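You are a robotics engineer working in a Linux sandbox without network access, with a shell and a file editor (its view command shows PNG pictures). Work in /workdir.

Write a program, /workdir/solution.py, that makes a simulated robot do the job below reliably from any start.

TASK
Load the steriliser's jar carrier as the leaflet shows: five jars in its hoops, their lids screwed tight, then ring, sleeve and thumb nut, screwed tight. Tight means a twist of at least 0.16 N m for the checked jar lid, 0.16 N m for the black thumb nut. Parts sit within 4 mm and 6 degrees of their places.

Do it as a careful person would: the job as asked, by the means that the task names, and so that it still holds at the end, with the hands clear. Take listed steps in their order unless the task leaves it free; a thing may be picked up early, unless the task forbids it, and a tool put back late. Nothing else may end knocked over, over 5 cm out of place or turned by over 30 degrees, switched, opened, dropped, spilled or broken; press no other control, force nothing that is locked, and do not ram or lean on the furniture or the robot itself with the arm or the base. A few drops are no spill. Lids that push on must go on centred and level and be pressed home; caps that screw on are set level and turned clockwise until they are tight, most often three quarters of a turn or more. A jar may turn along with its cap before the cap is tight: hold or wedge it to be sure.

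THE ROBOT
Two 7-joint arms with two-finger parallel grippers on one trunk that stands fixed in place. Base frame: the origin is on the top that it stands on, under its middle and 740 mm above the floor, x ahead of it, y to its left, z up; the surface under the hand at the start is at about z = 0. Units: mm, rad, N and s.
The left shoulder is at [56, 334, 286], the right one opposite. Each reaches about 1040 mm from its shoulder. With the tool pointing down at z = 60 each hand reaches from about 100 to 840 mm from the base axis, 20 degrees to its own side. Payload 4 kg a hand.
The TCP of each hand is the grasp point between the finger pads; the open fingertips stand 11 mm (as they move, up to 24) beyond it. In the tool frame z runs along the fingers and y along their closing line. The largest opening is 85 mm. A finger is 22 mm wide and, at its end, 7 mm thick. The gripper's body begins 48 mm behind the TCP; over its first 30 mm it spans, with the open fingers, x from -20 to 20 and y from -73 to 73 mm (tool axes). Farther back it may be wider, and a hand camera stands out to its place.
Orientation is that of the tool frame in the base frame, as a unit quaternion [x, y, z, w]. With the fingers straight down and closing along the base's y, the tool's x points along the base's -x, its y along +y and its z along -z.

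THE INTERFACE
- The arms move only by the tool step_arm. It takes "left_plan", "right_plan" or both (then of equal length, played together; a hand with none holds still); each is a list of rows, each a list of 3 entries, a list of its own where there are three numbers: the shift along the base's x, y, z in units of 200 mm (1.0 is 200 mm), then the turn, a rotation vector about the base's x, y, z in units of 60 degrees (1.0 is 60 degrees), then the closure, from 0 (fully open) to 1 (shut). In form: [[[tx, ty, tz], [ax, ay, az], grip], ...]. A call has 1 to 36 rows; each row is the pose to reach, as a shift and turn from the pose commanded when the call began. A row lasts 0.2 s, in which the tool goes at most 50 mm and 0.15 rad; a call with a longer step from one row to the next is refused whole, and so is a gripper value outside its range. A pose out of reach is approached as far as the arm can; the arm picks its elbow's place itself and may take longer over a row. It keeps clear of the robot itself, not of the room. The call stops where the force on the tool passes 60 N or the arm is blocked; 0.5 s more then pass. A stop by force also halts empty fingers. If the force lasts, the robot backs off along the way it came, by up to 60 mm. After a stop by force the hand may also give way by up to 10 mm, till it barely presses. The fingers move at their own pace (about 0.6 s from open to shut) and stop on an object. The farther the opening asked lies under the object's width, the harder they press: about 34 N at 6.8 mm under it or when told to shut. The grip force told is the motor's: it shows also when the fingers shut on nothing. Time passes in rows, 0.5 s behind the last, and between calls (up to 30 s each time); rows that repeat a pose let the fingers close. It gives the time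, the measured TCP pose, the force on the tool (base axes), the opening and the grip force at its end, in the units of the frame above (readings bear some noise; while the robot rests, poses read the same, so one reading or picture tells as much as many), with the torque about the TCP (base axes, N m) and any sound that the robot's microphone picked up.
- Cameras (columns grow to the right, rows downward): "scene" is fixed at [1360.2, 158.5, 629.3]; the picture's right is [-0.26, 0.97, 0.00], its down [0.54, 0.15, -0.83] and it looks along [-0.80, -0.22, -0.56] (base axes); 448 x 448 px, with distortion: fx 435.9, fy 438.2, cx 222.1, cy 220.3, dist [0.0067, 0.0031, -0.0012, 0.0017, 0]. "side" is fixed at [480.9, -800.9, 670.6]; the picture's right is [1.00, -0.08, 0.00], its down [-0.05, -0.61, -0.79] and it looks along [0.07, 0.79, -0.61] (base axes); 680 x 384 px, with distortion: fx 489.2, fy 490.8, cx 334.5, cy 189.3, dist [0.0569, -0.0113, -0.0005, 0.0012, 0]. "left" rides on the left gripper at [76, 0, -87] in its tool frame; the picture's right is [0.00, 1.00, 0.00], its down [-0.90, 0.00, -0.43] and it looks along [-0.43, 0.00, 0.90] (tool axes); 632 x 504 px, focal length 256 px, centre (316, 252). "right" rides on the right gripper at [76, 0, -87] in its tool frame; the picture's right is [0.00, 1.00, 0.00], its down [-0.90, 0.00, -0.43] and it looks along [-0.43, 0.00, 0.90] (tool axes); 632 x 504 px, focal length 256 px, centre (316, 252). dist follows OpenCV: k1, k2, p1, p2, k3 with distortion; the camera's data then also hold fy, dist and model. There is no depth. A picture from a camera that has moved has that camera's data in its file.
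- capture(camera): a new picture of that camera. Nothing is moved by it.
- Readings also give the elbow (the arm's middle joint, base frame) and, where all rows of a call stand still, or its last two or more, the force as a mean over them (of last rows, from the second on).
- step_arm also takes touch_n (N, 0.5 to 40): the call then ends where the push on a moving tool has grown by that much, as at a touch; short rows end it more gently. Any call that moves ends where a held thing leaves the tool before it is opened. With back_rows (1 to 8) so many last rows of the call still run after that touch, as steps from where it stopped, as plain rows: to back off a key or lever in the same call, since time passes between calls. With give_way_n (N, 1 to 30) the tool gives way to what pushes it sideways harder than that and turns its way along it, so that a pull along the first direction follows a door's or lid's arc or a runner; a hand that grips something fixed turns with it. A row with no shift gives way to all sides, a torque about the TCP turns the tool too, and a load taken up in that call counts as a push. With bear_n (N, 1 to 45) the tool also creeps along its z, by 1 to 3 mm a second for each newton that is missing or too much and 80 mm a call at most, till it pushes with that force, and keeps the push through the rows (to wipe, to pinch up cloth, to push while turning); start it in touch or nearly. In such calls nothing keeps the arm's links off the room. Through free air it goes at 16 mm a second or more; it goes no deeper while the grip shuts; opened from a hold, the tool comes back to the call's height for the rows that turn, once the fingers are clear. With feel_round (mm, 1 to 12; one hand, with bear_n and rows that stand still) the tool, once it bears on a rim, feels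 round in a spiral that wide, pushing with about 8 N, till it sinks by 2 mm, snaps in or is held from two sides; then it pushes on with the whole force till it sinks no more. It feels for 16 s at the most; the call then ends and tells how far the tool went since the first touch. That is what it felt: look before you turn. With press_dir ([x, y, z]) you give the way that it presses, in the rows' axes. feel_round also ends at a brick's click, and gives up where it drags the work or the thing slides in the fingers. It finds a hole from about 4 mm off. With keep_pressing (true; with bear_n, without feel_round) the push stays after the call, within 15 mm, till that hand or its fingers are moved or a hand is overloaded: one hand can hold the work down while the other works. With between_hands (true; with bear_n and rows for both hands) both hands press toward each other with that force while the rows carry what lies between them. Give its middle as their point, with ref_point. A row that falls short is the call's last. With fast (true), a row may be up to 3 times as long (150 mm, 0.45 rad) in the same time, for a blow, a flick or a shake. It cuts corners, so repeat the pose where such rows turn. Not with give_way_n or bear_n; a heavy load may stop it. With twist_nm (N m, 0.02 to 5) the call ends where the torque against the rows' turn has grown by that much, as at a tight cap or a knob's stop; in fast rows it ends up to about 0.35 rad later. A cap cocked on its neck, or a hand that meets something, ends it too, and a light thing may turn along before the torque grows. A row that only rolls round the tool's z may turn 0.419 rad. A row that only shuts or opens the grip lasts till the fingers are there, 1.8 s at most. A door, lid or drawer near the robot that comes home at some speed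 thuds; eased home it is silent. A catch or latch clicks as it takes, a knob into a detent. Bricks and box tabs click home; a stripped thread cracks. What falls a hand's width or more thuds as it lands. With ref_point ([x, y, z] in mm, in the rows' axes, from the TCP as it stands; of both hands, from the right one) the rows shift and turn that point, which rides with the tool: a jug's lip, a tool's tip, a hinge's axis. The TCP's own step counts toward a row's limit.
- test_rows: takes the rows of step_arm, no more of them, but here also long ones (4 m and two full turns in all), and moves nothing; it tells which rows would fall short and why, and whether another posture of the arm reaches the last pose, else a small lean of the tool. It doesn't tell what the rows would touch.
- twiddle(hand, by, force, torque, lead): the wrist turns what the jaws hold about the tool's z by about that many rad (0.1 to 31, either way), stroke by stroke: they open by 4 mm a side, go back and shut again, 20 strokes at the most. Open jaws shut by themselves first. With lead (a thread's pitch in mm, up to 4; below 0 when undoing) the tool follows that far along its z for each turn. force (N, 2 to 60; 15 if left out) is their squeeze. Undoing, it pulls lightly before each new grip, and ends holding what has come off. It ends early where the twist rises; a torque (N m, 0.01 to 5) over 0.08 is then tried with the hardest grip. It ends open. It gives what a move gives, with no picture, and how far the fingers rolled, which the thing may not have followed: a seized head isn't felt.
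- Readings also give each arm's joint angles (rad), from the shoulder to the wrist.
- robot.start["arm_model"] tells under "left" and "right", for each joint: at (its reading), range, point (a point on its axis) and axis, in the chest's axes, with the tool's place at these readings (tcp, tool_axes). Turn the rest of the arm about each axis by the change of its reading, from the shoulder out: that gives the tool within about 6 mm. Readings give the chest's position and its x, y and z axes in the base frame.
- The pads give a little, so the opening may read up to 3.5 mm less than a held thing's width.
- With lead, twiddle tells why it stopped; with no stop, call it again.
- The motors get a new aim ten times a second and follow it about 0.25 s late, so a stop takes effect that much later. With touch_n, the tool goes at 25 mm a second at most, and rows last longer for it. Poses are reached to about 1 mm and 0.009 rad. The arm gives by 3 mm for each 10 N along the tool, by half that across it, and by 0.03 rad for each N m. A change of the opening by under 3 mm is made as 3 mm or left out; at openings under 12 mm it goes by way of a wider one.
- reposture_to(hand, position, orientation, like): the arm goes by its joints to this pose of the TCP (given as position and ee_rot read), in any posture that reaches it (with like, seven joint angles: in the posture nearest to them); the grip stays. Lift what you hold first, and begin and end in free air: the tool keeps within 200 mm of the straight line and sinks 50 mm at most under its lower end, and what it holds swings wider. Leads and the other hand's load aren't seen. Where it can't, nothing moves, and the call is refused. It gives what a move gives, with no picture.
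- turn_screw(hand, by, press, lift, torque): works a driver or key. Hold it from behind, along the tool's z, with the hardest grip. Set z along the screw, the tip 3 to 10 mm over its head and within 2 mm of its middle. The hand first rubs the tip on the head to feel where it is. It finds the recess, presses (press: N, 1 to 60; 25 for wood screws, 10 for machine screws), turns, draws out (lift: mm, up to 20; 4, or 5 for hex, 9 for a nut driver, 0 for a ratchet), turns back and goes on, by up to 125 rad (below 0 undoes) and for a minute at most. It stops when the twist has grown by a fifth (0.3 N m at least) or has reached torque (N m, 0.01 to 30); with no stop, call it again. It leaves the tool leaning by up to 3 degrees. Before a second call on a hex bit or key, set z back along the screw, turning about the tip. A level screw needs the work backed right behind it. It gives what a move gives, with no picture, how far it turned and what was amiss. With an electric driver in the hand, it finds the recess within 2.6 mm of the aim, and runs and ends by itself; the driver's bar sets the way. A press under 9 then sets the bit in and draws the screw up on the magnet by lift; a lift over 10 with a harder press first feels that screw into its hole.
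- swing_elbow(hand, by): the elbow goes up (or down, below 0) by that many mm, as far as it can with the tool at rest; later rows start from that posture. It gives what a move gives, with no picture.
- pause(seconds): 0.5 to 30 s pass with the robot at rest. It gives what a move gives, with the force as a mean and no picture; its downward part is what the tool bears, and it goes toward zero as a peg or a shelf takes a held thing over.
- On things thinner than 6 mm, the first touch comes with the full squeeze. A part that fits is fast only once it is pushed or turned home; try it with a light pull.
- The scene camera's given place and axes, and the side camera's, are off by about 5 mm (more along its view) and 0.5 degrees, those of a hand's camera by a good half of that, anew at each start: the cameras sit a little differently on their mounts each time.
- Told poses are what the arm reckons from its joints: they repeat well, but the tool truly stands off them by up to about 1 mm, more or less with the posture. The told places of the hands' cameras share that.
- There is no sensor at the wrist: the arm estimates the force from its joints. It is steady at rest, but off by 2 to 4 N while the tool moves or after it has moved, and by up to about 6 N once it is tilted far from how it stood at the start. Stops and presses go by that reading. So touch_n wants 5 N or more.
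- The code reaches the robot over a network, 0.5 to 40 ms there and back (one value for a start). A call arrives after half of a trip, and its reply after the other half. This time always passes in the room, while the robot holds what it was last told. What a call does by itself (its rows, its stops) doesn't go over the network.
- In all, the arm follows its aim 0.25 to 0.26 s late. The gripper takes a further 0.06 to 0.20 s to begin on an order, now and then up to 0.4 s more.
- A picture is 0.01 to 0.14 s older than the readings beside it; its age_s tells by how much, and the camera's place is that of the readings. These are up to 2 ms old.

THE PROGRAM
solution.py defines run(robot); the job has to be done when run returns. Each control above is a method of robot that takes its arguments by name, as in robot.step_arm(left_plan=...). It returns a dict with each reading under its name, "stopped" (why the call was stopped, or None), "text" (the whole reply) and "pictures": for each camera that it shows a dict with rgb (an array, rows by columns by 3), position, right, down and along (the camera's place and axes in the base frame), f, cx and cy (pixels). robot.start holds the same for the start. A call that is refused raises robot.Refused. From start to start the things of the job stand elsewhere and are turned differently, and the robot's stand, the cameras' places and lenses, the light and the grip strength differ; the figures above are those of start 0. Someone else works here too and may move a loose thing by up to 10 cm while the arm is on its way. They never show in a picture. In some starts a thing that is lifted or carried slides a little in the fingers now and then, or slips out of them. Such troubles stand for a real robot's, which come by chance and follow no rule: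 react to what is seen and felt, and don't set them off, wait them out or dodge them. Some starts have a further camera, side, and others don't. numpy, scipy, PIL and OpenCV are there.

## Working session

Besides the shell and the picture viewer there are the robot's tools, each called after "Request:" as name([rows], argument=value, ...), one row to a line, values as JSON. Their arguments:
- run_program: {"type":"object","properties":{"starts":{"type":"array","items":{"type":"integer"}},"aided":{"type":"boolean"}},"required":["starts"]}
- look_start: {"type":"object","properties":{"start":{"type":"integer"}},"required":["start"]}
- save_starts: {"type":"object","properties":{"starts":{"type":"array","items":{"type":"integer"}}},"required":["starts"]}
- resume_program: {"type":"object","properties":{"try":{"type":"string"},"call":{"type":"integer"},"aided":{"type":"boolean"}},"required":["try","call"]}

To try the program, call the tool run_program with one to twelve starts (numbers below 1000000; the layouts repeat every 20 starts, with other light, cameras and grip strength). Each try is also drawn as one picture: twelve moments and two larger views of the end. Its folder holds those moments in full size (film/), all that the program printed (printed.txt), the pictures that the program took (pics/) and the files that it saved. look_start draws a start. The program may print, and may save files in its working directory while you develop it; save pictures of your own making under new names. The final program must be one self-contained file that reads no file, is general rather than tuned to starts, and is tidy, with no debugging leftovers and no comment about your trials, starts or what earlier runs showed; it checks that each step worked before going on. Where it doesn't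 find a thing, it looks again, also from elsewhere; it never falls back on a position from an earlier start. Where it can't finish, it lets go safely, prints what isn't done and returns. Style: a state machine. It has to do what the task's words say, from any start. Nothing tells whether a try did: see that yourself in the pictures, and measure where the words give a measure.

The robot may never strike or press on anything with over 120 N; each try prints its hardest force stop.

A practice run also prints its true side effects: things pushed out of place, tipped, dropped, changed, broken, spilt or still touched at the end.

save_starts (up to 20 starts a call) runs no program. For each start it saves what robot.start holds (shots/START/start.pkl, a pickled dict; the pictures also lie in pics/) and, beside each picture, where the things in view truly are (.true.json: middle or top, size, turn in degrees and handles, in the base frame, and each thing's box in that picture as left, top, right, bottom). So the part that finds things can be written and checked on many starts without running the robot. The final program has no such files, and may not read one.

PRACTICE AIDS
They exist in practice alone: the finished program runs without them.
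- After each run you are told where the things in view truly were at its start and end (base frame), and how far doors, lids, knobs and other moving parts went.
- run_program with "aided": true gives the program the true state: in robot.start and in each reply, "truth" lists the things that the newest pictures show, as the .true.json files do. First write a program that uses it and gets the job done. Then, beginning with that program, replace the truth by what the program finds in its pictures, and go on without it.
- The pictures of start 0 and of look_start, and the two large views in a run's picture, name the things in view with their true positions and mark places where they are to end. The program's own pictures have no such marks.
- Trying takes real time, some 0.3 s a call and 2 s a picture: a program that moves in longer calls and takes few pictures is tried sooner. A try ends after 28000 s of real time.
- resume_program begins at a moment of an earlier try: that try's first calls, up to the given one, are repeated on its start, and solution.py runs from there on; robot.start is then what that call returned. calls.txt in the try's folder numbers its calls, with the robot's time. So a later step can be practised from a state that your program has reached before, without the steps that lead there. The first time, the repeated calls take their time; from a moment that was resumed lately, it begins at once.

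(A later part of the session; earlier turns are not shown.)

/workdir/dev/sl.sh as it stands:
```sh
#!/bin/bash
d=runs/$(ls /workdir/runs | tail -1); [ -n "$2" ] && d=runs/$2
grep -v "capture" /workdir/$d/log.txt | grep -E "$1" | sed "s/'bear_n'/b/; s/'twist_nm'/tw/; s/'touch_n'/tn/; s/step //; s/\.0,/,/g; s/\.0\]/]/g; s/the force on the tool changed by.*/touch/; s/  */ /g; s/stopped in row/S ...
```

Request:
run_program(starts=[2,4,5], aided=true)

```text
start 2: the program ran to its end; ended at 2735 s after 1567 calls; force stops 0; side effects: none; picture: runs/024_start2/film.png
truly, at the start (base frame, mm): jar carrier middle [497.0, -46.0, 92.0], turned 91.0 degrees; small rillettes jar middle [501.0, -232.0, 45.0], turned -100.0 degrees; small rillettes jar middle [698.0, -251.0, 45.0], turned -104.0 degrees; small rillettes jar middle [687.0, -343.0, 45.0], turned -146.0 degrees; small rillettes jar middle [541.0, -355.0, 45.0], turned -153.0 degrees; small rillettes jar middle [672.0, -166.0, 45.0], turned -97.0 degrees; clamping ring middle [527.0, 161.0, 23.0], turned 91.0 degrees; wooden sleeve middle [451.0, 264.0, 32.0], turned -75.0 degrees; checked jar lid middle [650.0, -72.0, 17.0], turned -16.0 degrees; checked jar lid middle [665.0, 3.0, 17.0], turned 91.0 degrees; checked jar lid middle [664.0, 88.0, 17.0], turned 91.0 degrees; checked jar lid middle [662.0, 173.0, 17.0], turned 91.0 degrees; checked jar lid middle [685.0, 346.0, 5.0], turned 111.0 degrees; black thumb nut middle [614.0, 359.0, 9.0], turned 176.0 degrees; jar board middle [532.0, -45.0, 13.0], turned 91.0 degrees; leaflet middle [211.0, 17.0, 133.0], turned 82.0 degrees
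truly, at the end (base frame, mm): jar carrier middle [498.0, -45.0, 92.0], turned 91.0 degrees; small rillettes jar middle [430.0, -46.0, 53.0], turned 35.0 degrees; small rillettes jar middle [477.0, -108.0, 53.0], turned 91.0 degrees; small rillettes jar middle [551.0, -83.0, 53.0], turned -132.0 degrees; small rillettes jar middle [549.0, -5.0, 53.0], turned 117.0 degrees; small rillettes jar middle [476.0, 18.0, 53.0], turned 158.0 degrees; clamping ring middle [497.0, -43.0, 99.0], turned 90.0 degrees; wooden sleeve middle [497.0, -44.0, 130.0], turned -85.0 degrees; checked jar lid middle [430.0, -46.0, 83.0], turned -103.0 degrees; checked jar lid middle [476.0, 18.0, 83.0], turned -90.0 degrees; checked jar lid middle [549.0, -5.0, 83.0], turned -69.0 degrees; checked jar lid middle [551.0, -83.0, 83.0], turned -73.0 degrees; checked jar lid middle [477.0, -108.0, 83.0], turned -153.0 degrees; black thumb nut middle [498.0, -45.0, 160.0], turned 149.0 degrees
tighten_lid: a lid does not get tight
tighten_lid: a lid does not get tight
tighten_lid: a lid does not get tight
screw_lid: the fingers did not close on the lid
tighten_lid: a lid does not get tight
tighten_lid: a lid does not get tight
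The carrier is loaded.

start 4: the program ran to its end; ended at 1115 s after 617 calls; force stops 0; side effects: none; picture: runs/024_start4/film.png
truly, at the start (base frame, mm): jar carrier middle [463.0, -11.0, 92.0], turned 45.0 degrees; small rillettes jar middle [331.0, -325.0, 45.0], turned 69.0 degrees; small rillettes jar middle [413.0, -284.0, 45.0], turned -54.0 degrees; small rillettes jar middle [489.0, -201.0, 45.0], turned 34.0 degrees; small rillettes jar middle [274.0, -228.0, 45.0], turned -51.0 degrees; small rillettes jar middle [281.0, -128.0, 45.0], turned 136.0 degrees; clamping ring middle [633.0, 110.0, 23.0], turned 45.0 degrees; wooden sleeve middle [779.0, 206.0, 20.0], turned 64.0 degrees; checked jar lid middle [555.0, -159.0, 17.0], turned 45.0 degrees; checked jar lid middle [615.0, -99.0, 17.0], turned 45.0 degrees; checked jar lid middle [681.0, -66.0, 17.0], turned -122.0 degrees; checked jar lid middle [752.0, 8.0, 17.0], turned -33.0 degrees; checked jar lid middle [680.0, 308.0, 5.0], turned 138.0 degrees; black thumb nut middle [795.0, 96.0, 21.0], turned 130.0 degrees; leaflet middle [242.0, 193.0, 133.0], turned 44.0 degrees; jar board middle [488.0, -35.0, 13.0], turned 45.0 degrees
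truly, at the end (base frame, mm): jar carrier middle [463.0, -11.0, 92.0], turned 45.0 degrees; small rillettes jar middle [474.0, -75.0, 53.0], turned -49.0 degrees; small rillettes jar middle [493.0, 47.0, 53.0], turned 169.0 degrees; small rillettes jar middle [418.0, 35.0, 53.0], turned -67.0 degrees; small rillettes jar middle [529.0, -20.0, 53.0], turned -140.0 degrees; small rillettes jar middle [403.0, -40.0, 53.0], turned 47.0 degrees; clamping ring middle [464.0, -10.0, 99.0], turned 46.0 degrees; wooden sleeve middle [464.0, -10.0, 130.0], turned 69.0 degrees; checked jar lid middle [403.0, -40.0, 83.0], turned 0.0 degrees; checked jar lid middle [474.0, -75.0, 83.0], turned -160.0 degrees; checked jar lid middle [418.0, 35.0, 83.0], turned 42.0 degrees; checked jar lid middle [529.0, -20.0, 83.0], turned 109.0 degrees; checked jar lid middle [493.0, 47.0, 83.0], turned -131.0 degrees; black thumb nut middle [463.0, -11.0, 160.0], turned 130.0 degrees; cheese mill middle [179.0, 723.0, 245.0], turned -135.0 degrees; nutcracker lever middle [324.0, 829.0, 286.0], turned to 0.0 degrees (shut 0.0, open 77.0)
truly, parts that move: nutcracker lever turns from 0 (shut) to 77 (open) degrees: 0 at the start, 0 to 0 on the way, 0 at the end
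carry: there is no way to carry the nut
fetch: the left hand did not get where it was sent (None)
The carrier is loaded.

start 5: the program ran to its end; ended at 1336 s after 730 calls; force stops 0; side effects: none; picture: runs/024_start5/film.png
truly, at the start (base frame, mm): jar carrier middle [431.0, -47.0, 92.0], turned 46.0 degrees; small rillettes jar middle [314.0, -392.0, 45.0], turned 50.0 degrees; small rillettes jar middle [398.0, -316.0, 45.0], turned 46.0 degrees; small rillettes jar middle [356.0, -232.0, 45.0], turned 24.0 degrees; small rillettes jar middle [253.0, -162.0, 45.0], turned -73.0 degrees; small rillettes jar middle [246.0, -332.0, 45.0], turned 107.0 degrees; clamping ring middle [600.0, 75.0, 23.0], turned 46.0 degrees; wooden sleeve middle [677.0, 218.0, 20.0], turned 78.0 degrees; checked jar lid middle [554.0, -203.0, 17.0], turned 125.0 degrees; checked jar lid middle [584.0, -134.0, 17.0], turned 46.0 degrees; checked jar lid middle [643.0, -73.0, 17.0], turned 46.0 degrees; checked jar lid middle [703.0, -13.0, 17.0], turned 46.0 degrees; checked jar lid middle [762.0, 48.0, 17.0], turned 46.0 degrees; black thumb nut middle [819.0, 110.0, 9.0], turned 12.0 degrees; leaflet middle [247.0, 192.0, 133.0], turned 52.0 degrees; jar board middle [456.0, -72.0, 13.0], turned 46.0 degrees
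truly, at the end (base frame, mm): jar carrier middle [432.0, -46.0, 92.0], turned 45.0 degrees; small rillettes jar middle [498.0, -55.0, 53.0], turned -87.0 degrees; small rillettes jar middle [373.0, -75.0, 53.0], turned -120.0 degrees; small rillettes jar middle [385.0, 1.0, 53.0], turned -98.0 degrees; small rillettes jar middle [462.0, 11.0, 53.0], turned -115.0 degrees; small rillettes jar middle [444.0, -111.0, 53.0], turned -36.0 degrees; clamping ring middle [433.0, -46.0, 99.0], turned 46.0 degrees; wooden sleeve middle [432.0, -47.0, 130.0], turned 82.0 degrees; checked jar lid middle [444.0, -111.0, 83.0], turned -129.0 degrees; checked jar lid middle [373.0, -75.0, 83.0], turned 31.0 degrees; checked jar lid middle [385.0, 1.0, 83.0], turned 119.0 degrees; checked jar lid middle [498.0, -55.0, 83.0], turned 179.0 degrees; checked jar lid middle [462.0, 11.0, 83.0], turned -9.0 degrees; black thumb nut middle [432.0, -46.0, 160.0], turned -15.0 degrees; cheese mill middle [143.0, 688.0, 245.0], turned -135.0 degrees; cheese dish middle [81.0, 626.0, 140.0], turned -135.0 degrees
truly, parts that move: nutcracker lever turns from 0 (shut) to 77 (open) degrees: 0 at the start, 0 to 0 on the way, 0 at the end
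survey: the board or the leaflet could not be made out
survey: the board or the leaflet could not be made out
fetch: the left hand did not get where it was sent (None)
The carrier is loaded.
```

```bash
cd /workdir && ls runs/024_start4 | head -20; ls runs/024_start4/film | head -20; tail -1 runs/024_start*/log.txt; dev/sl.sh "." 024_start4 | head -120 | cut -c1-260
```

```text
calls.txt
film
film.png
log.txt
pics
printed.txt
rec.json
solution.py
state_115.pkl
state_129.pkl
state_149.pkl
state_214.pkl
state_263.pkl
state_31.pkl
state_318.pkl
state_324.pkl
state_36.pkl
state_386.pkl
state_401.pkl
state_407.pkl
00_0s.png
01_53s.png
02_99s.png
03_140s.png
04_198s.png
05_280s.png
06_347s.png
07_482s.png
08_661s.png
09_823s.png
10_979s.png
11_1115s.png
 1 #2 l t1 [429.1 165.6 320.1] yaw -0 tilt 0.0 Fz 1.4 Tz -0.18 w 85.2 0.1 
 2 #3 r t2 [429.7 -163.5 320.2] yaw -0 tilt 0.1 Fz -2.0 Tz -0.02 w 85.2 0.0 
 2 STATE survey 
 15 #4 repo l t15 [300.1 520.1 400.3] yaw -35 tilt 0.1 Fz 0.8 Tz 0.04 w 85.2 0.1 
 22 #5 repo r t23 [429.9 -330.2 320.2] yaw 180 tilt 8.0 Fz -0.2 Tz -0.11 w 85.2 0.0 
 31 #7 repo r t32 [590.1 -259.3 320.2] yaw 40 tilt 9.9 Fz -1.0 Tz 0.1 w 85.2 0.1 
 35 #9 repo r t34 [469.9 -89.9 319.7] yaw 100 tilt 0.3 Fz -1.4 Tz 0.11 w 85.2 0.1 
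 40 #11 repo r t38 [299.7 -520.1 399.7] yaw 35 tilt 0.2 Fz 1.1 Tz -0.11 w 85.2 0.0 
 46 #12 repo l t45 [429.8 259.7 320.3] yaw 170 tilt 7.9 Fz -0.6 Tz -0.05 w 85.2 0.1 
 55 #14 repo l t53 [620.1 260.0 319.7] yaw -40 tilt 11.8 Fz 0.2 Tz -0.14 w 85.2 0.1 
 60 #16 repo l t56 [560.0 89.7 319.9] yaw -90 tilt 0.1 Fz -0.2 Tz -0.09 w 85.2 0.1 
 63 #18 repo r t58 [299.8 -520.0 399.7] yaw 35 tilt 0.2 Fz 1.0 Tz -0.11 w 85.2 0.0 
 75 #19 repo l t71 [445.0 -18.5 215.5] yaw 20 tilt 0.1 Fz 0.0 Tz -0.04 w 85.2 0.1 
 82 #21 repo l t78 [456.3 -5.6 214.8] yaw 140 tilt 0.0 Fz 1.2 Tz -0.09 w 85.2 0.1 
 89 #23 repo l t84 [472.7 37.6 214.7] yaw -100 tilt 0.3 Fz 1.2 Tz -0.19 w 85.2 0.2 
 90 match_holes s35.1 d[0.8 2.6] -0.4 err[1.5 1.8 0] tilt0 spin-0.2
 90 match_holes s23.6 d[-2.5 3.5] -0.4 err[-1.9 2.8 0] tilt0 spin-0.2
 94 #25 repo l t88 [300.0 520.2 400.1] yaw -34 tilt 0.3 Fz 2.4 Tz -0.12 w 85.2 0.1 
 98 #26 repo r t92 [465.0 -29.0 215] yaw 98 tilt 0.4 Fz -1.3 Tz 0.07 w 85.2 0.1 
 104 #28 repo r t99 [455.2 -16.3 214.6] yaw -142 tilt 0.1 Fz -1.0 Tz 0.26 w 85.2 0.1 
 112 #30 repo r t105 [416.4 8.2 215.1] yaw -21 tilt 0.2 Fz -1.8 Tz -0.1 w 85.2 0.1 
 112 match_holes s28.0 d[2.6 0.2] 0.1 err[2.4 1.6 0] tilt0 spin0.2
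 112 match_holes s34.9 d[0.4 0.2] 0.1 err[0.1 1.7 0] tilt0 spin0.1
 114 search_parts ring at (632.3, 110.9, 23.0), tilted 0 deg v0.58 
 114 search_parts jar at (275.7, -227.4, 45.0), tilted 0 deg v0.51 | jar at (281.4, -127.6, 45.0), tilted 0 deg v0.40 | jar at (490.2, -200.8, 45.0), tilted 0 deg v0.38 | jar at (413.8, -284, 45.0), tilted 0 deg v0.36 | jar at (332, -325.1, 45.0), tilted 0 deg
 115 search_parts lid at (555.8, -158.8, 17.2), tilted 0 deg v0.42 | lid at (682, -64.8, 17.2), tilted 0 deg v0.40 | lid at (615.5, -98.5, 17.2), tilted 0 deg v0.40 | lid at (678.4, 308.9, 5.2), tilted 0 deg v0.38 | lid at (752.7, 10.3, 17.2), tilted 0 deg v0.
 116 search_parts nut at (793.6, 97.9, 20.5), tilted 0 deg v0.41 
 117 search_parts sleeve at (779.3, 207.8, 20.0), tilted 0 deg v0.46 
 117 STATE choose 
 122 #32 repo l t111 [300.1 519.9 400] yaw -34 tilt 0.2 Fz 2.4 Tz -0.11 w 85.2 0.1 
 122 STATE inspect 
 124 #33 repo r t112 [456.7 -59.1 215.6] yaw -40 tilt 0.2 Fz 0.3 Tz -0.13 w 85.2 0.0 
 125 #35 r t113 [510.3 5.9 214.6] yaw -40 tilt 0.2 Fz -1.3 Tz 0.1 w 85.2 0.0 
 126 match_holes s34.4 d[-0.1 -0.2] 0.0 err[1.0 0.4 0] tilt0 spin0.0
 126 match_holes s26.6 d[0.1 -0] -0.0 err[1.2 0.6 0] tilt0 spin-0.0
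 126 STATE choose 
 127 #37 repo l t114 [300.1 520.1 399.9] yaw -34 tilt 0.2 Fz 2.4 Tz -0.12 w 85.2 0.1 
 127 STATE fetch right jar at (490.2, -200.8, 45.0), tilted 0 deg -> jar at (417.4, 36.1, 53.4), tilted 0 deg slot 2 lean 0
 128 #38 r t115 [509.9 5.6 215.1] yaw -40 tilt 0.2 Fz -1.3 Tz 0.07 w 75.2 0.1 
 130 #39 repo r t117 [528.9 -178.7 180.4] yaw -60 tilt 0.2 Fz 1.5 Tz 0.03 w 75.2 0.0 
 130 search_parts jar at (490.5, -200.9, 45.0), tilted 0 deg v0.58 err[1.5 0.1 0] tilt0
 131 #41 r t118 [489.6 -200.8 125.4] yaw -60 tilt 0.1 Fz 1.5 Tz 0.09 w 75.2 0.1 
 132 search_parts jar at (490.2, -200.6, 45.0), tilted 0 deg v0.61 err[1.2 0.4 0] tilt0
 133 #43 r t119 [490.0 -200.3 95.6] yaw -60 tilt 0.1 Fz 1.0 Tz 0.0 w 75.2 0.1 
 135 #44 r t120 [490.3 -200.3 69.7] yaw -60 tilt 0.1 Fz 0.1 Tz 0.04 w 75.2 0.2 touch_n=10 
 140 #45 r t122 [490.2 -200.4 69.8] yaw -60 tilt 0.1 Fz 0.4 Tz 0.06 w 54.0 34.0 twist_nm=2 
 140 STATE carry 
 147 #46 r t126 [417.0 35.9 115.4] yaw -75 tilt 0.3 Fz -1.5 Tz -0.05 w 54.0 34.0 
 147 STATE insert 
 148 measure_held jar at (417.1, 35.4, 90.1), tilted 1 deg v0.68 d[0.1 -0.3 -0.5] err[0.1 0.4 -0.4] tilt0
 149 #48 r t126 [417.4 36.2 111.6] yaw -75 tilt 0.3 Fz -0.6 Tz 0.08 w 54.0 33.6 
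 154 #49 r t129 [417.3 36.0 78.1] yaw -75 tilt 0.3 Fz -3.2 Tz -0.01 w 54.0 34.2 touch_n=6 STOP 8 : touch
 156 #50 r t130 [417.3 36.0 78.1] yaw -75 tilt 0.3 Fz -1.0 Tz -0.01 w 67.2 0.0 twist_nm=2 
 157 #51 r t131 [417.2 36.0 133.2] yaw -75 tilt 0.3 Fz -2.0 Tz 0.1 w 67.2 0.0 twist_nm=2 
 157 STATE inspect 
 158 #52 repo r t133 [417.1 36.0 215.2] yaw -75 tilt 0.3 Fz -1.9 Tz 0.09 w 67.2 0.1 
 160 #53 repo r t134 [427.0 -42.4 215.2] yaw -80 tilt 0.2 Fz -0.8 Tz -0.02 w 67.2 0.1 
 161 #55 r t135 [510.1 -28.3 214.6] yaw -80 tilt 0.3 Fz 1.6 Tz -0.07 w 67.2 0.1 
 162 match_holes s28.1 d[0.0 0.1] -0.1 err[1.1 0.6 0] tilt0 spin-0.0
 162 match_holes s24.0 d[0.3 0.5] -0.1 err[1.4 1.0 0] tilt0 spin-0.1
 162 measure_fitted jar2 z19.7 v0.79 d[0.5 -0.1 -0.7] err[0.9 -0.0 -0.3] tilt0
 162 STATE choose 
 163 #57 repo l t136 [300.2 520.0 400] yaw -34 tilt 0.2 Fz 2.4 Tz -0.13 w 85.2 0.1 
 163 STATE fetch right jar at (281.4, -127.6, 45.0), tilted 0 deg -> jar at (405.4, -40.1, 53.4), tilted 0 deg slot 3 lean 0
 165 #58 r t138 [509.6 -28.1 214.9] yaw -80 tilt 0.3 Fz 1.2 Tz -0.12 w 75.2 0.0 
 167 #59 repo r t140 [324.8 -116.1 180.6] yaw -75 tilt 0.1 Fz -0.2 Tz 0.09 w 75.2 0.1 
 168 search_parts jar at (281.8, -127.6, 45.0), tilted 0 deg v0.61 err[0.8 0.4 0] tilt0
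 169 #61 r t141 [281.3 -127.5 125.3] yaw -75 tilt 0.1 Fz 0.5 Tz 0.05 w 75.2 0.0 
 170 search_parts jar at (281.5, -127.5, 45.0), tilted 0 deg v0.63 err[0.5 0.5 0] tilt0
 170 #63 r t142 [281.2 -127.2 95.6] yaw -75 tilt 0.1 Fz 1.4 Tz 0.15 w 75.2 0.1 
 172 #64 r t144 [281.6 -127.4 70.3] yaw -75 tilt 0.2 Fz 3.3 Tz 0.0 w 75.2 0.1 touch_n=10 
 175 #65 r t145 [281.3 -127.5 70.3] yaw -75 tilt 0.2 Fz 3.4 Tz -0.07 w 53.6 33.9 twist_nm=2 
 175 STATE carry 
 180 #66 r t147 [405.5 -40.6 115.8] yaw -105 tilt 0.2 Fz -2.6 Tz -0.09 w 53.6 33.6 
 180 STATE insert 
 181 measure_held jar at (405.7, -40.8, 89.6), tilted 0 deg v0.95 d[0.2 -0.2 -0.9] err[0.7 0.2 -0.4] tilt0
 182 #68 r t148 [405.3 -40.3 111.9] yaw -105 tilt 0.6 Fz -0.6 Tz 0.02 w 53.6 33.6 
 187 #69 r t151 [405.1 -39.9 78.8] yaw -105 tilt 0.6 Fz -1.3 Tz 0.09 w 53.6 33.7 touch_n=6 STOP 8 : touch
 188 #70 r t152 [405.2 -39.8 79] yaw -105 tilt 0.6 Fz 0.8 Tz 0.05 w 67.2 0.1 twist_nm=2 
 189 #71 r t153 [405.0 -40.7 133.9] yaw -105 tilt 0.6 Fz -1.9 Tz 0.11 w 67.2 0.0 twist_nm=2 
 189 STATE inspect 
 191 #72 repo r t155 [418.8 -27.6 215.9] yaw -100 tilt 0.2 Fz -2.9 Tz -0.26 w 67.2 0.1 
 193 #74 r t156 [502.1 -42.6 214.3] yaw -100 tilt 0.2 Fz -1.2 Tz 0.08 w 67.2 0.0 
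 193 match_holes s25.9 d[-0.4 -0.1] 0.1 err[0.9 0.7 0] tilt0 spin0.0
 193 match_holes s22.3 d[0.3 -0.7] 0.1 err[1.6 0.1 0] tilt0 spin0.0
 193 measure_fitted jar3 z20.1 v0.68 d[1.1 0.5 -0.3] err[1.6 0.4 0.1] tilt0
 193 measure_fitted jar2 z19.1 v0.75 d[0.2 -0.3 -0.6] err[1.2 -0.3 -0.9] tilt0
 193 STATE choose 
 195 #76 repo l t157 [300.2 519.9 400] yaw -34 tilt 0.2 Fz 2.4 Tz -0.16 w 85.2 0.2 
 195 STATE fetch right jar at (413.8, -284, 45.0), tilted 0 deg -> jar at (494.1, 48.2, 53.4), tilted 0 deg slot 1 lean 0
 196 #77 r t158 [501.6 -42.5 214.5] yaw -100 tilt 0.2 Fz -0.8 Tz -0.01 w 75.2 0.1 
 198 #78 repo r t160 [452.5 -307.3 180] yaw -120 tilt 0.3 Fz -0.7 Tz 0.01 w 75.2 0.1 
 199 search_parts jar at (414.1, -284.3, 45.0), tilted 0 deg v0.59 err[1.1 -0.3 0] tilt0
 199 #80 r t161 [413.3 -284.1 124.8] yaw -120 tilt 0.3 Fz 0.9 Tz 0.15 w 75.2 0.0 
 200 search_parts jar at (414.2, -284.3, 45.0), tilted 0 deg v0.64 err[1.2 -0.3 0] tilt0
 201 #82 r t162 [414.3 -283.8 96.5] yaw -120 tilt 0.1 Fz -0.1 Tz -0.05 w 75.2 0.1 
 202 #83 r t164 [413.3 -284.0 70.3] yaw -120 tilt 0.1 Fz 3.6 Tz 0.17 w 75.2 0.1 touch_n=10 
 208 #84 r t166 [414.4 -284.3 70.4] yaw -120 tilt 0.2 Fz 2.5 Tz 0.28 w 53.6 29.4 twist_nm=2 
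 208 STATE carry 
 219 #85 r t171 [494.0 48.1 116.4] yaw -150 tilt 0.1 Fz -1.8 Tz -0.03 w 53.6 29.8 
 219 STATE insert 
 220 measure_held jar at (493.9, 47.8, 91.2), tilted 1 deg v0.72 d[0.0 -0.2 0.2] err[0.9 0.8 0.2] tilt0
 221 #87 r t172 [493.7 48.7 111.5] yaw -150 tilt 0.5 Fz -2.3 Tz 0.02 w 53.6 29.7 
 226 #88 r t174 [494.2 48.7 78.8] yaw -150 tilt 0.5 Fz -1.6 Tz 0.03 w 53.6 30.0 touch_n=6 STOP 8 : touch
 227 #89 r t175 [494.3 48.7 78.9] yaw -150 tilt 0.5 Fz -0.1 Tz 0.07 w 67.2 0.1 twist_nm=2 
 228 #90 r t176 [493.5 47.9 133.7] yaw -150 tilt 0.7 Fz 0.2 Tz -0.12 w 67.2 0.0 twist_nm=2 
 228 STATE inspect 
 230 #91 repo r t177 [493.8 48.0 215.5] yaw -150 tilt 0.9 Fz -1.4 Tz -0.08 w 67.2 0.2 
 231 #92 repo r t179 [418.2 5.0 215.3] yaw -140 tilt 0.1 Fz 1.8 Tz 0.02 w 67.2 0.1 
 233 #94 r t180 [471.9 -59.1 215.1] yaw -140 tilt 0.2 Fz 2.6 Tz 0.09 w 67.2 0.0 
 234 match_holes s16.0 d[-0.3 0.5] -0.2 err[0.9 0.9 0] tilt0 spin-0.2
 234 match_holes s22.5 d[0.4 0.3] -0.3 err[1.6 0.7 0] tilt0 spin-0.3
 234 measure_fitted jar3 z19.7 v0.81 d[-0.5 -0.2 -0.4] err[1.1 0.2 -0.3] tilt0
 234 measure_fitted jar2 z20.1 v0.80 d[0.1 -0.1 1] err[1.3 -0.4 0.1] tilt0
 234 measure_fitted jar1 z19.4 v0.78 d[0.3 0.0 -1] err[0.5 0.3 -0.6] tilt0
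 234 STATE choose 
 236 #96 repo l t182 [300.1 519.9 400] yaw -34 tilt 0.2 Fz 2.4 Tz -0.12 w 85.2 0.1 
 236 STATE fetch right jar at (332, -325.1, 45.0), tilted 0 deg -> jar at (474.4, -75.4, 53.4), tilted 0 deg slot 4 lean 0
 237 #97 r t183 [471.9 -58.9 215.1] yaw -140 tilt 0.2 Fz 2.6 Tz 0.08 w 75.2 0.0 
 240 #98 repo r t186 [331.7 -369.9 179.9] yaw -180 tilt 0.2 Fz -0.3 Tz -0.04 w 75.2 0.0 tail: option used in invalid context -- 1
```

View /workdir/runs/024_start4/film.png

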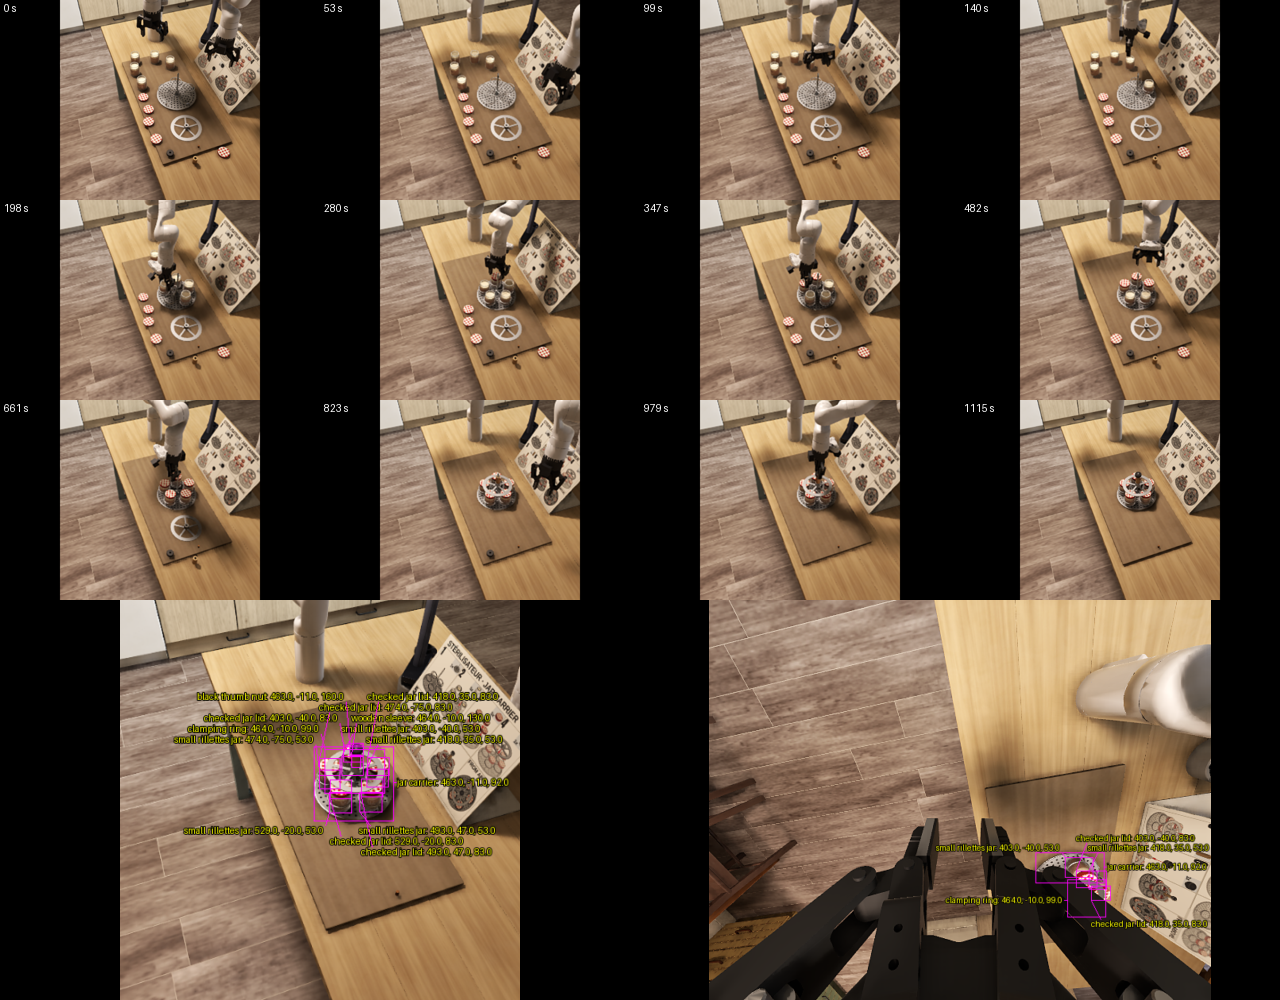

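```bash
cd /workdir && for s in 2 4 5; do tail -n1 runs/024_start$s/log.txt; done; dev/sl.sh "STATE (tighten|screw_lid|insert|recover|screw_nut|turn)|TROUBLE|LINKROOM|REFUSED" 024_start2 | cut -c1-100 | awk '{printf "%s; ", $0}' | sed 's/STATE//g; s/  */ /g'; echo; awk '/STATE screw_lid/{c++} c==1' runs/024_start2/log.txt | head -60 | grep -v capture | sed 's/step //; s/twist_nm/tw/; s/the force on the tool changed by.*/touch/' | cut -c1-170
```

```text
 5623 END troubles 6
 2070 END troubles 2
 2508 END troubles 3
 152 insert ; 190 insert ; 226 insert ; 265 insert ; 304 insert ; 350 insert ; 357 screw_lid ; 441 tighten_lid ; 557 screw_lid ; 661 tighten_lid ; 778 screw_lid ; 893 tighten_lid ; 994 TROUBLE tighten_lid a lid does not get tight; 994 recover ; 1047 screw_lid ; 1137 tighten_lid ; 1248 insert ; 1253 screw_lid ; 1328 tighten_lid ; 1419 screw_lid ; 1511 tighten_lid ; 1590 screw_lid ; 1697 tighten_lid ; 1812 TROUBLE tighten_lid a lid does not get tight; 1812 recover ; 1866 screw_lid ; 1967 tighten_lid ; 2061 screw_lid ; 2166 tighten_lid ; 2272 screw_lid ; 2373 tighten_lid ; 2472 TROUBLE tighten_lid a lid does not get tight; 2472 recover ; 2534 screw_lid ; 2638 tighten_lid ; 2692 insert ; 2699 screw_lid ; 2801 tighten_lid ; 2909 screw_lid ; 3032 tighten_lid ; 3097 insert ; 3104 screw_lid ; 3195 tighten_lid ; 3289 screw_lid ; 3402 tighten_lid ; 3493 insert ; 3498 screw_lid ; 3512 TROUBLE screw_lid the fingers did not close on the lid; 3512 recover ; 3558 screw_lid ; 3636 tighten_lid ; 3720 screw_lid ; 3797 tighten_lid ; 3906 screw_lid ; 3992 tighten_lid ; 4067 TROUBLE tighten_lid a lid does not get tight; 4067 recover ; 4119 screw_lid ; 4202 tighten_lid ; 4279 screw_lid ; 4364 tighten_lid ; 4440 screw_lid ; 4521 tighten_lid ; 4596 TROUBLE tighten_lid a lid does not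 get tight; 4596 recover ; 4659 screw_lid ; 4743 tighten_lid ; 4835 screw_lid ; 4918 tighten_lid ; 5008 screw_lid ; 5095 tighten_lid ; 5165 insert ; 5206 insert ; 5244 insert ; 5252 screw_nut ; 
  357 STATE screw_lid 
  360    #151 r t257 [431.3 -45.3 108.4] yaw -150 tilt 3.0 Fz 7.8 Tz 0.05 w 51.7 33.6 tw=2 
  370    #152 r t259 [432.4 -45.4 107.7] yaw 141 tilt 0.2 Fz 4.6 Tz -0.04 w 51.7 34.2 tw=0.6 
  373    #153 r t261 [432.3 -45.5 107.7] yaw 141 tilt 0.3 Fz 0.3 Tz -0.08 w 60.3 0.0 tw=2 
  374    #154 r t262 [431.4 -46.2 107.8] yaw 141 tilt 0.5 Fz 0.8 Tz 0.04 w 60.3 0.0 tw=2 
  375    #155 r t263 [432.5 -46.4 107.6] yaw -150 tilt 0.6 Fz 1.5 Tz 0.07 w 60.3 0.0  
  381    #156 r t264 [431.7 -46.8 107.6] yaw -150 tilt 0.5 Fz 1.0 Tz 0.04 w 51.9 33.1 tw=2 
  384    #157 r t265 [432.0 -46.5 107.6] yaw -150 tilt 0.6 Fz 6.7 Tz 0.05 w 51.9 32.8 tw=2 
  394    #158 r t268 [431.9 -46.5 106.9] yaw 141 tilt 0.4 Fz 7.2 Tz 0.04 w 51.9 33.6 tw=0.6 
  397    #159 r t269 [431.9 -46.5 106.9] yaw 141 tilt 0.4 Fz 1.1 Tz 0.01 w 60.8 0.0 tw=2 
  398    #160 r t270 [431.9 -46.5 107.0] yaw 141 tilt 0.4 Fz 1.1 Tz 0.0 w 60.8 0.0 tw=2 
  399    #161 r t271 [431.6 -46.2 106.6] yaw -150 tilt 0.5 Fz -0.3 Tz -0.11 w 60.8 0.0  
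  404    #162 r t273 [431.5 -46.3 106.7] yaw -150 tilt 0.6 Fz 0.1 Tz -0.02 w 52.4 33.3 tw=2 
  407    #163 r t274 [431.6 -46.3 106.7] yaw -150 tilt 0.7 Fz 6.3 Tz -0.03 w 52.4 32.9 tw=2 
  416    #164 r t276 [431.9 -46.1 106.2] yaw 141 tilt 0.5 Fz 7.2 Tz 0.1 w 52.4 33.1 tw=0.6 
  420    #165 r t278 [431.9 -46.1 106.2] yaw 141 tilt 0.5 Fz 0.9 Tz 0.05 w 60.8 0.0 tw=2 
  421    #166 r t279 [431.9 -46.1 106.2] yaw 141 tilt 0.5 Fz 0.9 Tz 0.04 w 60.8 0.0 tw=2 
  422    #167 r t280 [431.8 -46.5 106.4] yaw -150 tilt 0.3 Fz 1.5 Tz 0.11 w 60.8 0.1  
  426    #168 r t282 [432.0 -46.4 106.3] yaw -150 tilt 0.3 Fz 2.1 Tz -0.03 w 52.4 33.1 tw=2 
  428    #169 r t282 [432.0 -46.3 106.2] yaw -150 tilt 0.3 Fz 8.0 Tz -0.04 w 52.4 33.0 tw=2 
  436    #170 r t285 [431.5 -45.8 106.2] yaw 141 tilt 0.3 Fz 9.0 Tz -0.06 w 52.4 33.4 tw=0.6 
  439    #171 r t286 [431.4 -45.8 106.2] yaw 141 tilt 0.3 Fz 1.2 Tz -0.1 w 60.8 0.0 tw=2 
  439    #172 r t287 [431.6 -46.8 104.9] yaw 141 tilt 0.3 Fz 1.3 Tz 0.04 w 60.8 0.0 tw=2 
  441    #173 r t289 [432.0 -46.9 119.0] yaw -173 tilt 0.3 Fz 0.8 Tz 0.11 w 60.8 0.0  
  441 STATE tighten_lid 
  443    #174 r t290 [432.0 -46.9 118.9] yaw -173 tilt 0.3 Fz 0.6 Tz 0.08 w 32.1 0.1  
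  446    #175 r t292 [431.8 -45.8 111.9] yaw -173 tilt 0.3 Fz 1.6 Tz 0.07 w 31.6 0.1 touch_n=6  stopped in row 5 (right hand): touch
  452    #176 r t294 [431.5 -45.4 111.2] yaw -173 tilt 0.3 Fz 25.9 Tz -0.06 w 29.3 2.9 tw=2 
  455    #177 r t295 [431.4 -45.3 110.8] yaw -173 tilt 0.5 Fz 36.6 Tz -0.07 w 30.4 6.4 tw=2 
  461    #178 r t296 [431.5 -45.9 105.8] yaw 167 tilt 0.8 Fz 26.7 Tz -0.06 w 38.8 9.2 tw=0.9 
  469    #179 r t299 [431.3 -46.1 104.8] yaw 167 tilt 0.8 Fz 27.2 Tz 0.05 w 33.6 10.8 tw=2 
  472    #180 r t300 [431.4 -46.9 118.9] yaw 167 tilt 0.5 Fz -0.7 Tz -0.05 w 23.2 0.4 tw=2  stopped in row 3 (right hand): the held thing left the tool
  474    #181 r t301 [431.9 -45.6 119.0] yaw -173 tilt 0.2 Fz 0.0 Tz 0.07 w 32.1 0.0  
  476    #182 r t303 [430.7 -45.7 111.7] yaw -173 tilt 0.1 Fz 1.1 Tz -0.06 w 32.1 0.3 touch_n=6  stopped in row 5 (right hand): touch
  482    #183 r t304 [431.5 -44.7 110.1] yaw -173 tilt 0.5 Fz 25.5 Tz 0.07 w 36.4 5.3 tw=2 
  487    #184 r t306 [432.0 -44.5 110.1] yaw -173 tilt 0.7 Fz 37.8 Tz 0.01 w 33.2 7.9 tw=2 
  494    #185 r t308 [431.9 -45.1 102.5] yaw 167 tilt 0.9 Fz 22.2 Tz 0.08 w 38.4 9.7 tw=0.9 
  515    #186 r t314 [431.7 -45.0 105.0] yaw 167 tilt 1.2 Fz 26.8 Tz -0.11 w 33.2 10.9 tw=2 
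  518    #187 r t315 [431.9 -45.7 119.2] yaw 167 tilt 0.3 Fz -0.7 Tz -0.1 w 27.6 0.1 tw=2  stopped in row 3 (right hand): the held thing left the tool
  520    #188 r t316 [431.8 -46.0 119.2] yaw -173 tilt 0.1 Fz -0.5 Tz 0.07 w 32.3 0.1  
  523    #189 r t318 [431.2 -45.8 111.7] yaw -173 tilt 0.1 Fz 2.3 Tz -0.03 w 32.3 0.2 touch_n=6  stopped in row 5 (right hand): touch
  528    #190 r t319 [431.4 -44.5 110.5] yaw -173 tilt 0.5 Fz 25.6 Tz 0.03 w 34.9 4.3 tw=2 
  531    #191 r t320 [431.3 -44.3 111.0] yaw -173 tilt 0.6 Fz 35.6 Tz -0.02 w 31.2 5.6 tw=2 
  536    #192 r t322 [432.4 -44.4 106.4] yaw 167 tilt 1.1 Fz 26.8 Tz 0.13 w 36.0 10.4 tw=0.9 
  555    #193 r t328 [431.8 -44.9 104.7] yaw 167 tilt 0.9 Fz 24.8 Tz 0.09 w 33.2 10.4 tw=2 
  557    #194 r t329 [431.8 -45.8 119.5] yaw 167 tilt 0.2 Fz 0.4 Tz -0.01 w 27.2 0.3 tw=2  stopped in row 3 (right hand): the held thing left the tool
```

```bash
cd /workdir && cat > dev/tl.py <<'E'
import sys,re
for d in sys.argv[1:]:
    L=[l for l in open('runs/%s/log.txt'%d) if 'capture' not in l]
    P=lambda l:(lambda m:m and dict(h=m[1],x=float(m[2]),y=float(m[3]),z=float(m[4]),yaw=float(m[5]),F=float(m[6]),T=float(m[7]),w=float(m[8]),g=float(m[9])))(re.search(r'step (\w) t\d+ \[(\S+) (\S+) (\S+)\] yaw (\S+) tilt \S+ Fz (\S+) Tz (\S+) w (\S+) (\S+)',l))
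    print(d); st=''
    for i,l in enumerate(L):
        if 'STATE' in l:
            st=l.split()[2]
            if st=='insert': print(' --')
        if st=='tighten_lid' and 'touch_n=6' in l:
            r=[P(x) for x in L[i:i+5]]
            if None in r: continue
            print('  %s (%.0f,%.0f) yaw%4.0f touch %.1f | F%.0f w%.0f z%.1f| F%.0f w%.0f z%.1f| F%.0f w%.0f z%.1f T%.2f| F%.0f w%.0f z%.1f diff %.2f'%(r[0]['h'],r[0]['x'],r[0]['y'],r[0]['yaw'],r[0]['z'],*[r[1][k] for k in 'Fwz'],*[r[2][k] for k in 'Fwz'],*[r[3][k] for k in 'FwzT'],*[r[4][k] for k in 'Fwz'],r[3]['T']-r[4]['T']))
E
python3 dev/tl.py 024_start4 024_start5; python3 dev/tl.py 024_start2 | awk 'NR%3==0' | head -30
```

```text
024_start4
 --
 --
 --
 --
 --
 --
  r (406,-40) yaw  37 touch 112.5 | F28 w31 z112.2| F35 w31 z112.1| F37 w31 z111.9 T0.19| F36 w27 z112.2 diff 0.02
  r (406,-39) yaw  37 touch 112.4 | F29 w30 z112.0| F37 w31 z111.9| F37 w31 z111.6 T0.21| F38 w27 z111.9 diff 0.17
  r (406,-40) yaw  37 touch 112.3 | F28 w33 z111.6| F37 w31 z111.7| F39 w31 z111.6 T0.26| F36 w27 z111.0 diff 0.34
 --
  r (475,-75) yaw 112 touch 112.6 | F26 w30 z112.2| F36 w30 z112.1| F35 w30 z111.5 T0.40| F34 w26 z111.7 diff 0.53
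 --
  r (420,34) yaw 142 touch 112.3 | F22 w32 z111.9| F33 w39 z109.3| F27 w38 z104.7 T0.10| F28 w33 z105.7 diff 0.09
  r (419,35) yaw 142 touch 112.4 | F25 w33 z111.6| F36 w45 z108.6| F27 w36 z107.1 T0.04| F25 w33 z105.6 diff 0.23
 --
  l (494,49) yaw-128 touch 111.7 | F23 w33 z110.9| F38 w31 z111.0| F39 w31 z110.9 T0.02| F39 w27 z111.2 diff 0.03
  l (494,49) yaw-128 touch 111.5 | F25 w33 z110.7| F38 w35 z109.4| F24 w39 z102.2 T-0.10| F26 w33 z104.6 diff 0.16
  l (494,50) yaw-128 touch 111.5 | F23 w32 z110.8| F36 w31 z110.9| F36 w31 z110.8 T0.03| F35 w26 z111.3 diff 0.24
 --
  r (530,-21) yaw 157 touch 112.5 | F24 w32 z112.0| F37 w31 z112.0| F34 w31 z111.9 T0.24| F28 w28 z111.2 diff 0.30
 --
 --
 --
024_start5
 --
 --
 --
 --
 --
 --
  r (374,-77) yaw  37 touch 111.5 | F29 w39 z110.1| F39 w34 z110.8| F40 w30 z111.1 T0.21| F40 w26 z111.5 diff 0.13
  r (374,-77) yaw  37 touch 111.9 | F33 w30 z111.5| F33 w37 z110.1| F33 w33 z110.4 T0.13| F36 w25 z111.7 diff -0.03
  r (374,-77) yaw  37 touch 111.7 | F29 w37 z109.9| F40 w34 z110.4| F42 w30 z110.9 T0.20| F42 w26 z111.3 diff 0.29
 --
  r (443,-112) yaw 112 touch 111.6 | F29 w30 z111.3| F36 w31 z111.1| F35 w31 z110.9 T0.21| F37 w33 z110.2 diff 0.14
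  r (442,-112) yaw 112 touch 111.5 | F25 w38 z109.8| F44 w34 z110.0| F40 w35 z109.6 T0.15| F41 w24 z111.0 diff 0.20
 --
  r (386,-2) yaw 142 touch 111.6 | F25 w38 z109.7| F37 w32 z110.7| F38 w36 z109.2 T0.28| F42 w26 z111.2 diff 0.06
  r (386,-2) yaw 142 touch 111.4 | F27 w38 z109.6| F35 w28 z111.1| F37 w31 z110.5 T0.01| F38 w27 z111.0 diff 0.04
  r (386,-2) yaw 142 touch 111.6 | F28 w37 z109.8| F39 w31 z110.8| F39 w30 z110.8 T0.22| F39 w25 z111.1 diff 0.26
 --
  r (498,-57) yaw-173 touch 111.7 | F27 w35 z110.4| F32 w31 z110.6| F34 w32 z110.5 T0.18| F35 w25 z111.3 diff 0.09
  r (498,-56) yaw-173 touch 111.5 | F24 w33 z110.8| F35 w40 z109.2| F39 w30 z111.1 T0.13| F37 w28 z110.7 diff 0.14
  r (498,-56) yaw-173 touch 111.5 | F25 w37 z109.9| F6 w32 z111.2| F6 w31 z111.4 T0.16| F4 w26 z111.8 diff 0.09
  r (498,-57) yaw 157 touch 111.5 | F24 w30 z110.9| F38 w31 z110.6| F37 w33 z109.8 T-0.08| F37 w24 z110.9 diff 0.00
  r (498,-56) yaw 157 touch 111.5 | F24 w36 z110.1| F39 w31 z110.7| F39 w31 z110.7 T0.18| F40 w26 z111.0 diff 0.08
  r (498,-56) yaw 157 touch 111.5 | F24 w33 z110.7| F38 w38 z109.4| F39 w31 z110.7 T0.26| F40 w26 z111.1 diff 0.25
 --
  r (463,10) yaw  97 touch 111.7 | F22 w37 z110.1| F38 w32 z110.6| F36 w32 z110.3 T0.09| F36 w26 z110.8 diff 0.14
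  r (462,10) yaw  97 touch 111.6 | F22 w33 z110.9| F40 w30 z111.0| F39 w30 z111.1 T0.13| F39 w26 z111.3 diff 0.31
 --
 --
 --
 --
 --
  r (431,-46) yaw-173 touch 111.7 | F26 w36 z110.1| F38 w33 z110.1| F22 w38 z102.5 T0.08| F27 w33 z105.0 diff 0.19
  r (432,-46) yaw 167 touch 111.9 | F25 w37 z110.1| F36 w36 z109.0| F26 w36 z104.0 T0.17| F26 w33 z104.9 diff 0.16
  r (431,-46) yaw 167 touch 111.7 | F27 w30 z111.2| F37 w31 z110.9| F38 w32 z110.5 T0.18| F38 w27 z111.3 diff 0.02
  l (429,-47) yaw-163 touch 111.3 | F25 w33 z110.8| F34 w30 z110.7| F32 w31 z110.0 T0.20| F34 w26 z110.2 diff 0.15
  l (473,19) yaw  97 touch 111.8 | F23 w34 z110.2| F37 w32 z110.5| F27 w40 z103.4 T0.10| F26 w33 z105.0 diff 0.02
  l (474,19) yaw  97 touch 111.3 | F25 w36 z110.1| F36 w38 z108.2| F23 w38 z102.5 T0.04| F25 w33 z104.7 diff 0.03
  l (474,18) yaw  97 touch 111.3 | F24 w38 z109.9| F33 w33 z110.0| F26 w36 z106.5 T0.09| F25 w32 z105.1 diff 0.07
  r (476,19) yaw  97 touch 111.9 | F23 w34 z110.6| F37 w31 z110.8| F24 w37 z103.5 T-0.04| F26 w33 z105.2 diff -0.15
  r (475,19) yaw  97 touch 111.9 | F20 w33 z111.0| F38 w32 z111.0| F31 w34 z108.7 T0.14| F26 w31 z106.0 diff 0.04
  r (475,18) yaw  97 touch 111.8 | F21 w33 z111.3| F37 w31 z110.9| F23 w43 z102.8 T0.18| F24 w37 z103.5 diff 0.06
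  l (473,18) yaw -83 touch 111.5 | F26 w33 z110.9| F35 w31 z110.8| F33 w31 z110.5 T0.31| F5 w22 z112.2 diff 0.34
  l (548,-5) yaw-158 touch 111.6 | F21 w33 z110.8| F38 w28 z111.1| F29 w34 z106.8 T0.07| F26 w33 z104.6 diff 0.01
 --
  l (549,-83) yaw 157 touch 112.5 | F19 w35 z111.7| F38 w31 z112.0| F36 w31 z111.8 T0.02| F35 w22 z112.2 diff -0.12
  r (479,-107) yaw  87 touch 112.0 | F24 w36 z110.6| F38 w36 z109.9| F28 w36 z106.2 T0.16| F27 w31 z106.0 diff 0.00
  r (479,-107) yaw  87 touch 111.9 | F23 w36 z110.6| F33 w32 z110.4| F23 w38 z103.2 T0.18| F27 w33 z104.9 diff 0.06
  r (478,-107) yaw  87 touch 111.8 | F24 w33 z111.3| F37 w31 z110.9| F23 w40 z102.2 T0.00| F26 w33 z105.0 diff -0.11
  l (476,-109) yaw-123 touch 111.5 | F22 w33 z110.6| F4 w27 z111.8| F5 w32 z111.3 T0.20| F6 w26 z111.8 diff 0.06
  l (476,-109) yaw 107 touch 111.5 | F20 w33 z110.8| F35 w31 z110.4| F23 w43 z102.7 T0.04| F23 w37 z103.0 diff -0.16
  l (476,-110) yaw  77 touch 111.3 | F22 w32 z110.9| F36 w31 z110.5| F24 w39 z102.9 T0.08| F26 w33 z104.6 diff 0.03
  r (479,-107) yaw  87 touch 111.9 | F25 w33 z111.2| F40 w32 z111.0| F27 w35 z106.8 T0.12| F27 w33 z105.2 diff 0.15
  r (479,-107) yaw  87 touch 111.7 | F25 w32 z111.1| F35 w24 z111.3| F23 w36 z104.8 T0.04| F24 w32 z105.3 diff 0.05
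  r (479,-107) yaw  87 touch 111.9 | F23 w33 z111.1| F38 w31 z110.7| F24 w38 z103.4 T0.14| F26 w33 z105.4 diff 0.26
 --
```

```bash
cd /workdir && ls runs | tr '\n' ' ' | sed 's/_start/:/g' | cut -c1-900; grep -l DIFF runs/0{0,1,2}*/log.txt 2>/dev/null | head -30; ls dev
```

```text
002:0 003:0 004:0 005:0 006:0 007:0 008:0 009:0 010:2 011:2 012:2 013:2 014:2 015:2 016:2 017:2 018:2 019:2 020:2 021:21 021:38 022:20 022:22 022:23 022:24 022:25 022:26 022:27 022:28 022:29 023:30 023:31 023:32 023:33 023:34 023:35 023:36 023:37 023:39 024:2 024:4 024:5 
runs/014_start2/log.txt
runs/015_start2/log.txt
runs/016_start2/log.txt
runs/019_start2/log.txt
runs/020_start2/log.txt
b1.py
b2.py
b3.py
c1.py
c2.py
c3.py
common.py
crop.py
crop2.py
data.py
ds.py
e1.py
e2.py
e3.py
f1.py
k0.py
lib.py
log.py
m1.py
m2.py
map.py
mk.sh
mock.py
mont.py
off.py
p1.py
p2.py
p3.py
par.sh
q1.py
q2.py
q3.py
sl.sh
t1.py
t2.py
tl.py
truth.py
v1.py
v2.py
v3.py
x10.py
x11.py
x12.py
x13.py
x2.py
x3.py
x4.py
x5.py
x6.py
x7.py
x8.py
x9.py
xa.py
xlib.py
```

```bash
cd /workdir && for r in 010 011 012 013 014 015 016 017 019 020; do echo "=== $r"; ls runs/${r}_start2 | tr '\n' ' ' | cut -c1-100; echo; grep -hE "DIFF|^ *[0-9]* *(==|--|LID|rel|TRY)" runs/${r}_start2/log.txt | head -14 | cut -c1-200; done; wc -l dev/x*.py
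```

```text
=== 010
calls.txt film film.png log.txt pics printed.txt solution.py 

=== 011
calls.txt film film.png log.txt pics printed.txt solution.py 

=== 012
calls.txt film film.png log.txt pics printed.txt solution.py 

=== 013
calls.txt film film.png log.txt pics printed.txt solution.py 

=== 014
calls.txt film film.png log.txt pics printed.txt solution.py 

  308 DIFF 0.30
  317 DIFF 0.15
  355 DIFF 0.05
  374 DIFF 0.10
=== 015
calls.txt film film.png log.txt pics printed.txt solution.py 

  196 DIFF 0.10
=== 016
calls.txt film film.png log.txt pics printed.txt solution.py 

  137 DIFF 0.16
  257 DIFF 0.07
  405 DIFF 0.10
=== 017
calls.txt film film.png log.txt pics printed.txt solution.py 

=== 019
calls.txt film film.png log.txt pics printed.txt solution.py 

  192 DIFF 0.00
  218 DIFF 0.04
  243 DIFF -0.03
  270 DIFF -0.05
  301 DIFF 0.05
  329 DIFF -0.02
  358 DIFF 0.07
  389 DIFF 0.03
=== 020
calls.txt film film.png log.txt pics printed.txt solution.py 

  653 DIFF -0.30
  666 DIFF -0.07
  680 DIFF -0.17
   30 dev/x10.py
   21 dev/x11.py
   11 dev/x12.py
   44 dev/x13.py
   52 dev/x2.py
   30 dev/x3.py
   42 dev/x4.py
   15 dev/x5.py
   16 dev/x6.py
   42 dev/x7.py
   38 dev/x8.py
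   41 dev/x9.py
   44 dev/xa.py
   32 dev/xlib.py
  458 total
```

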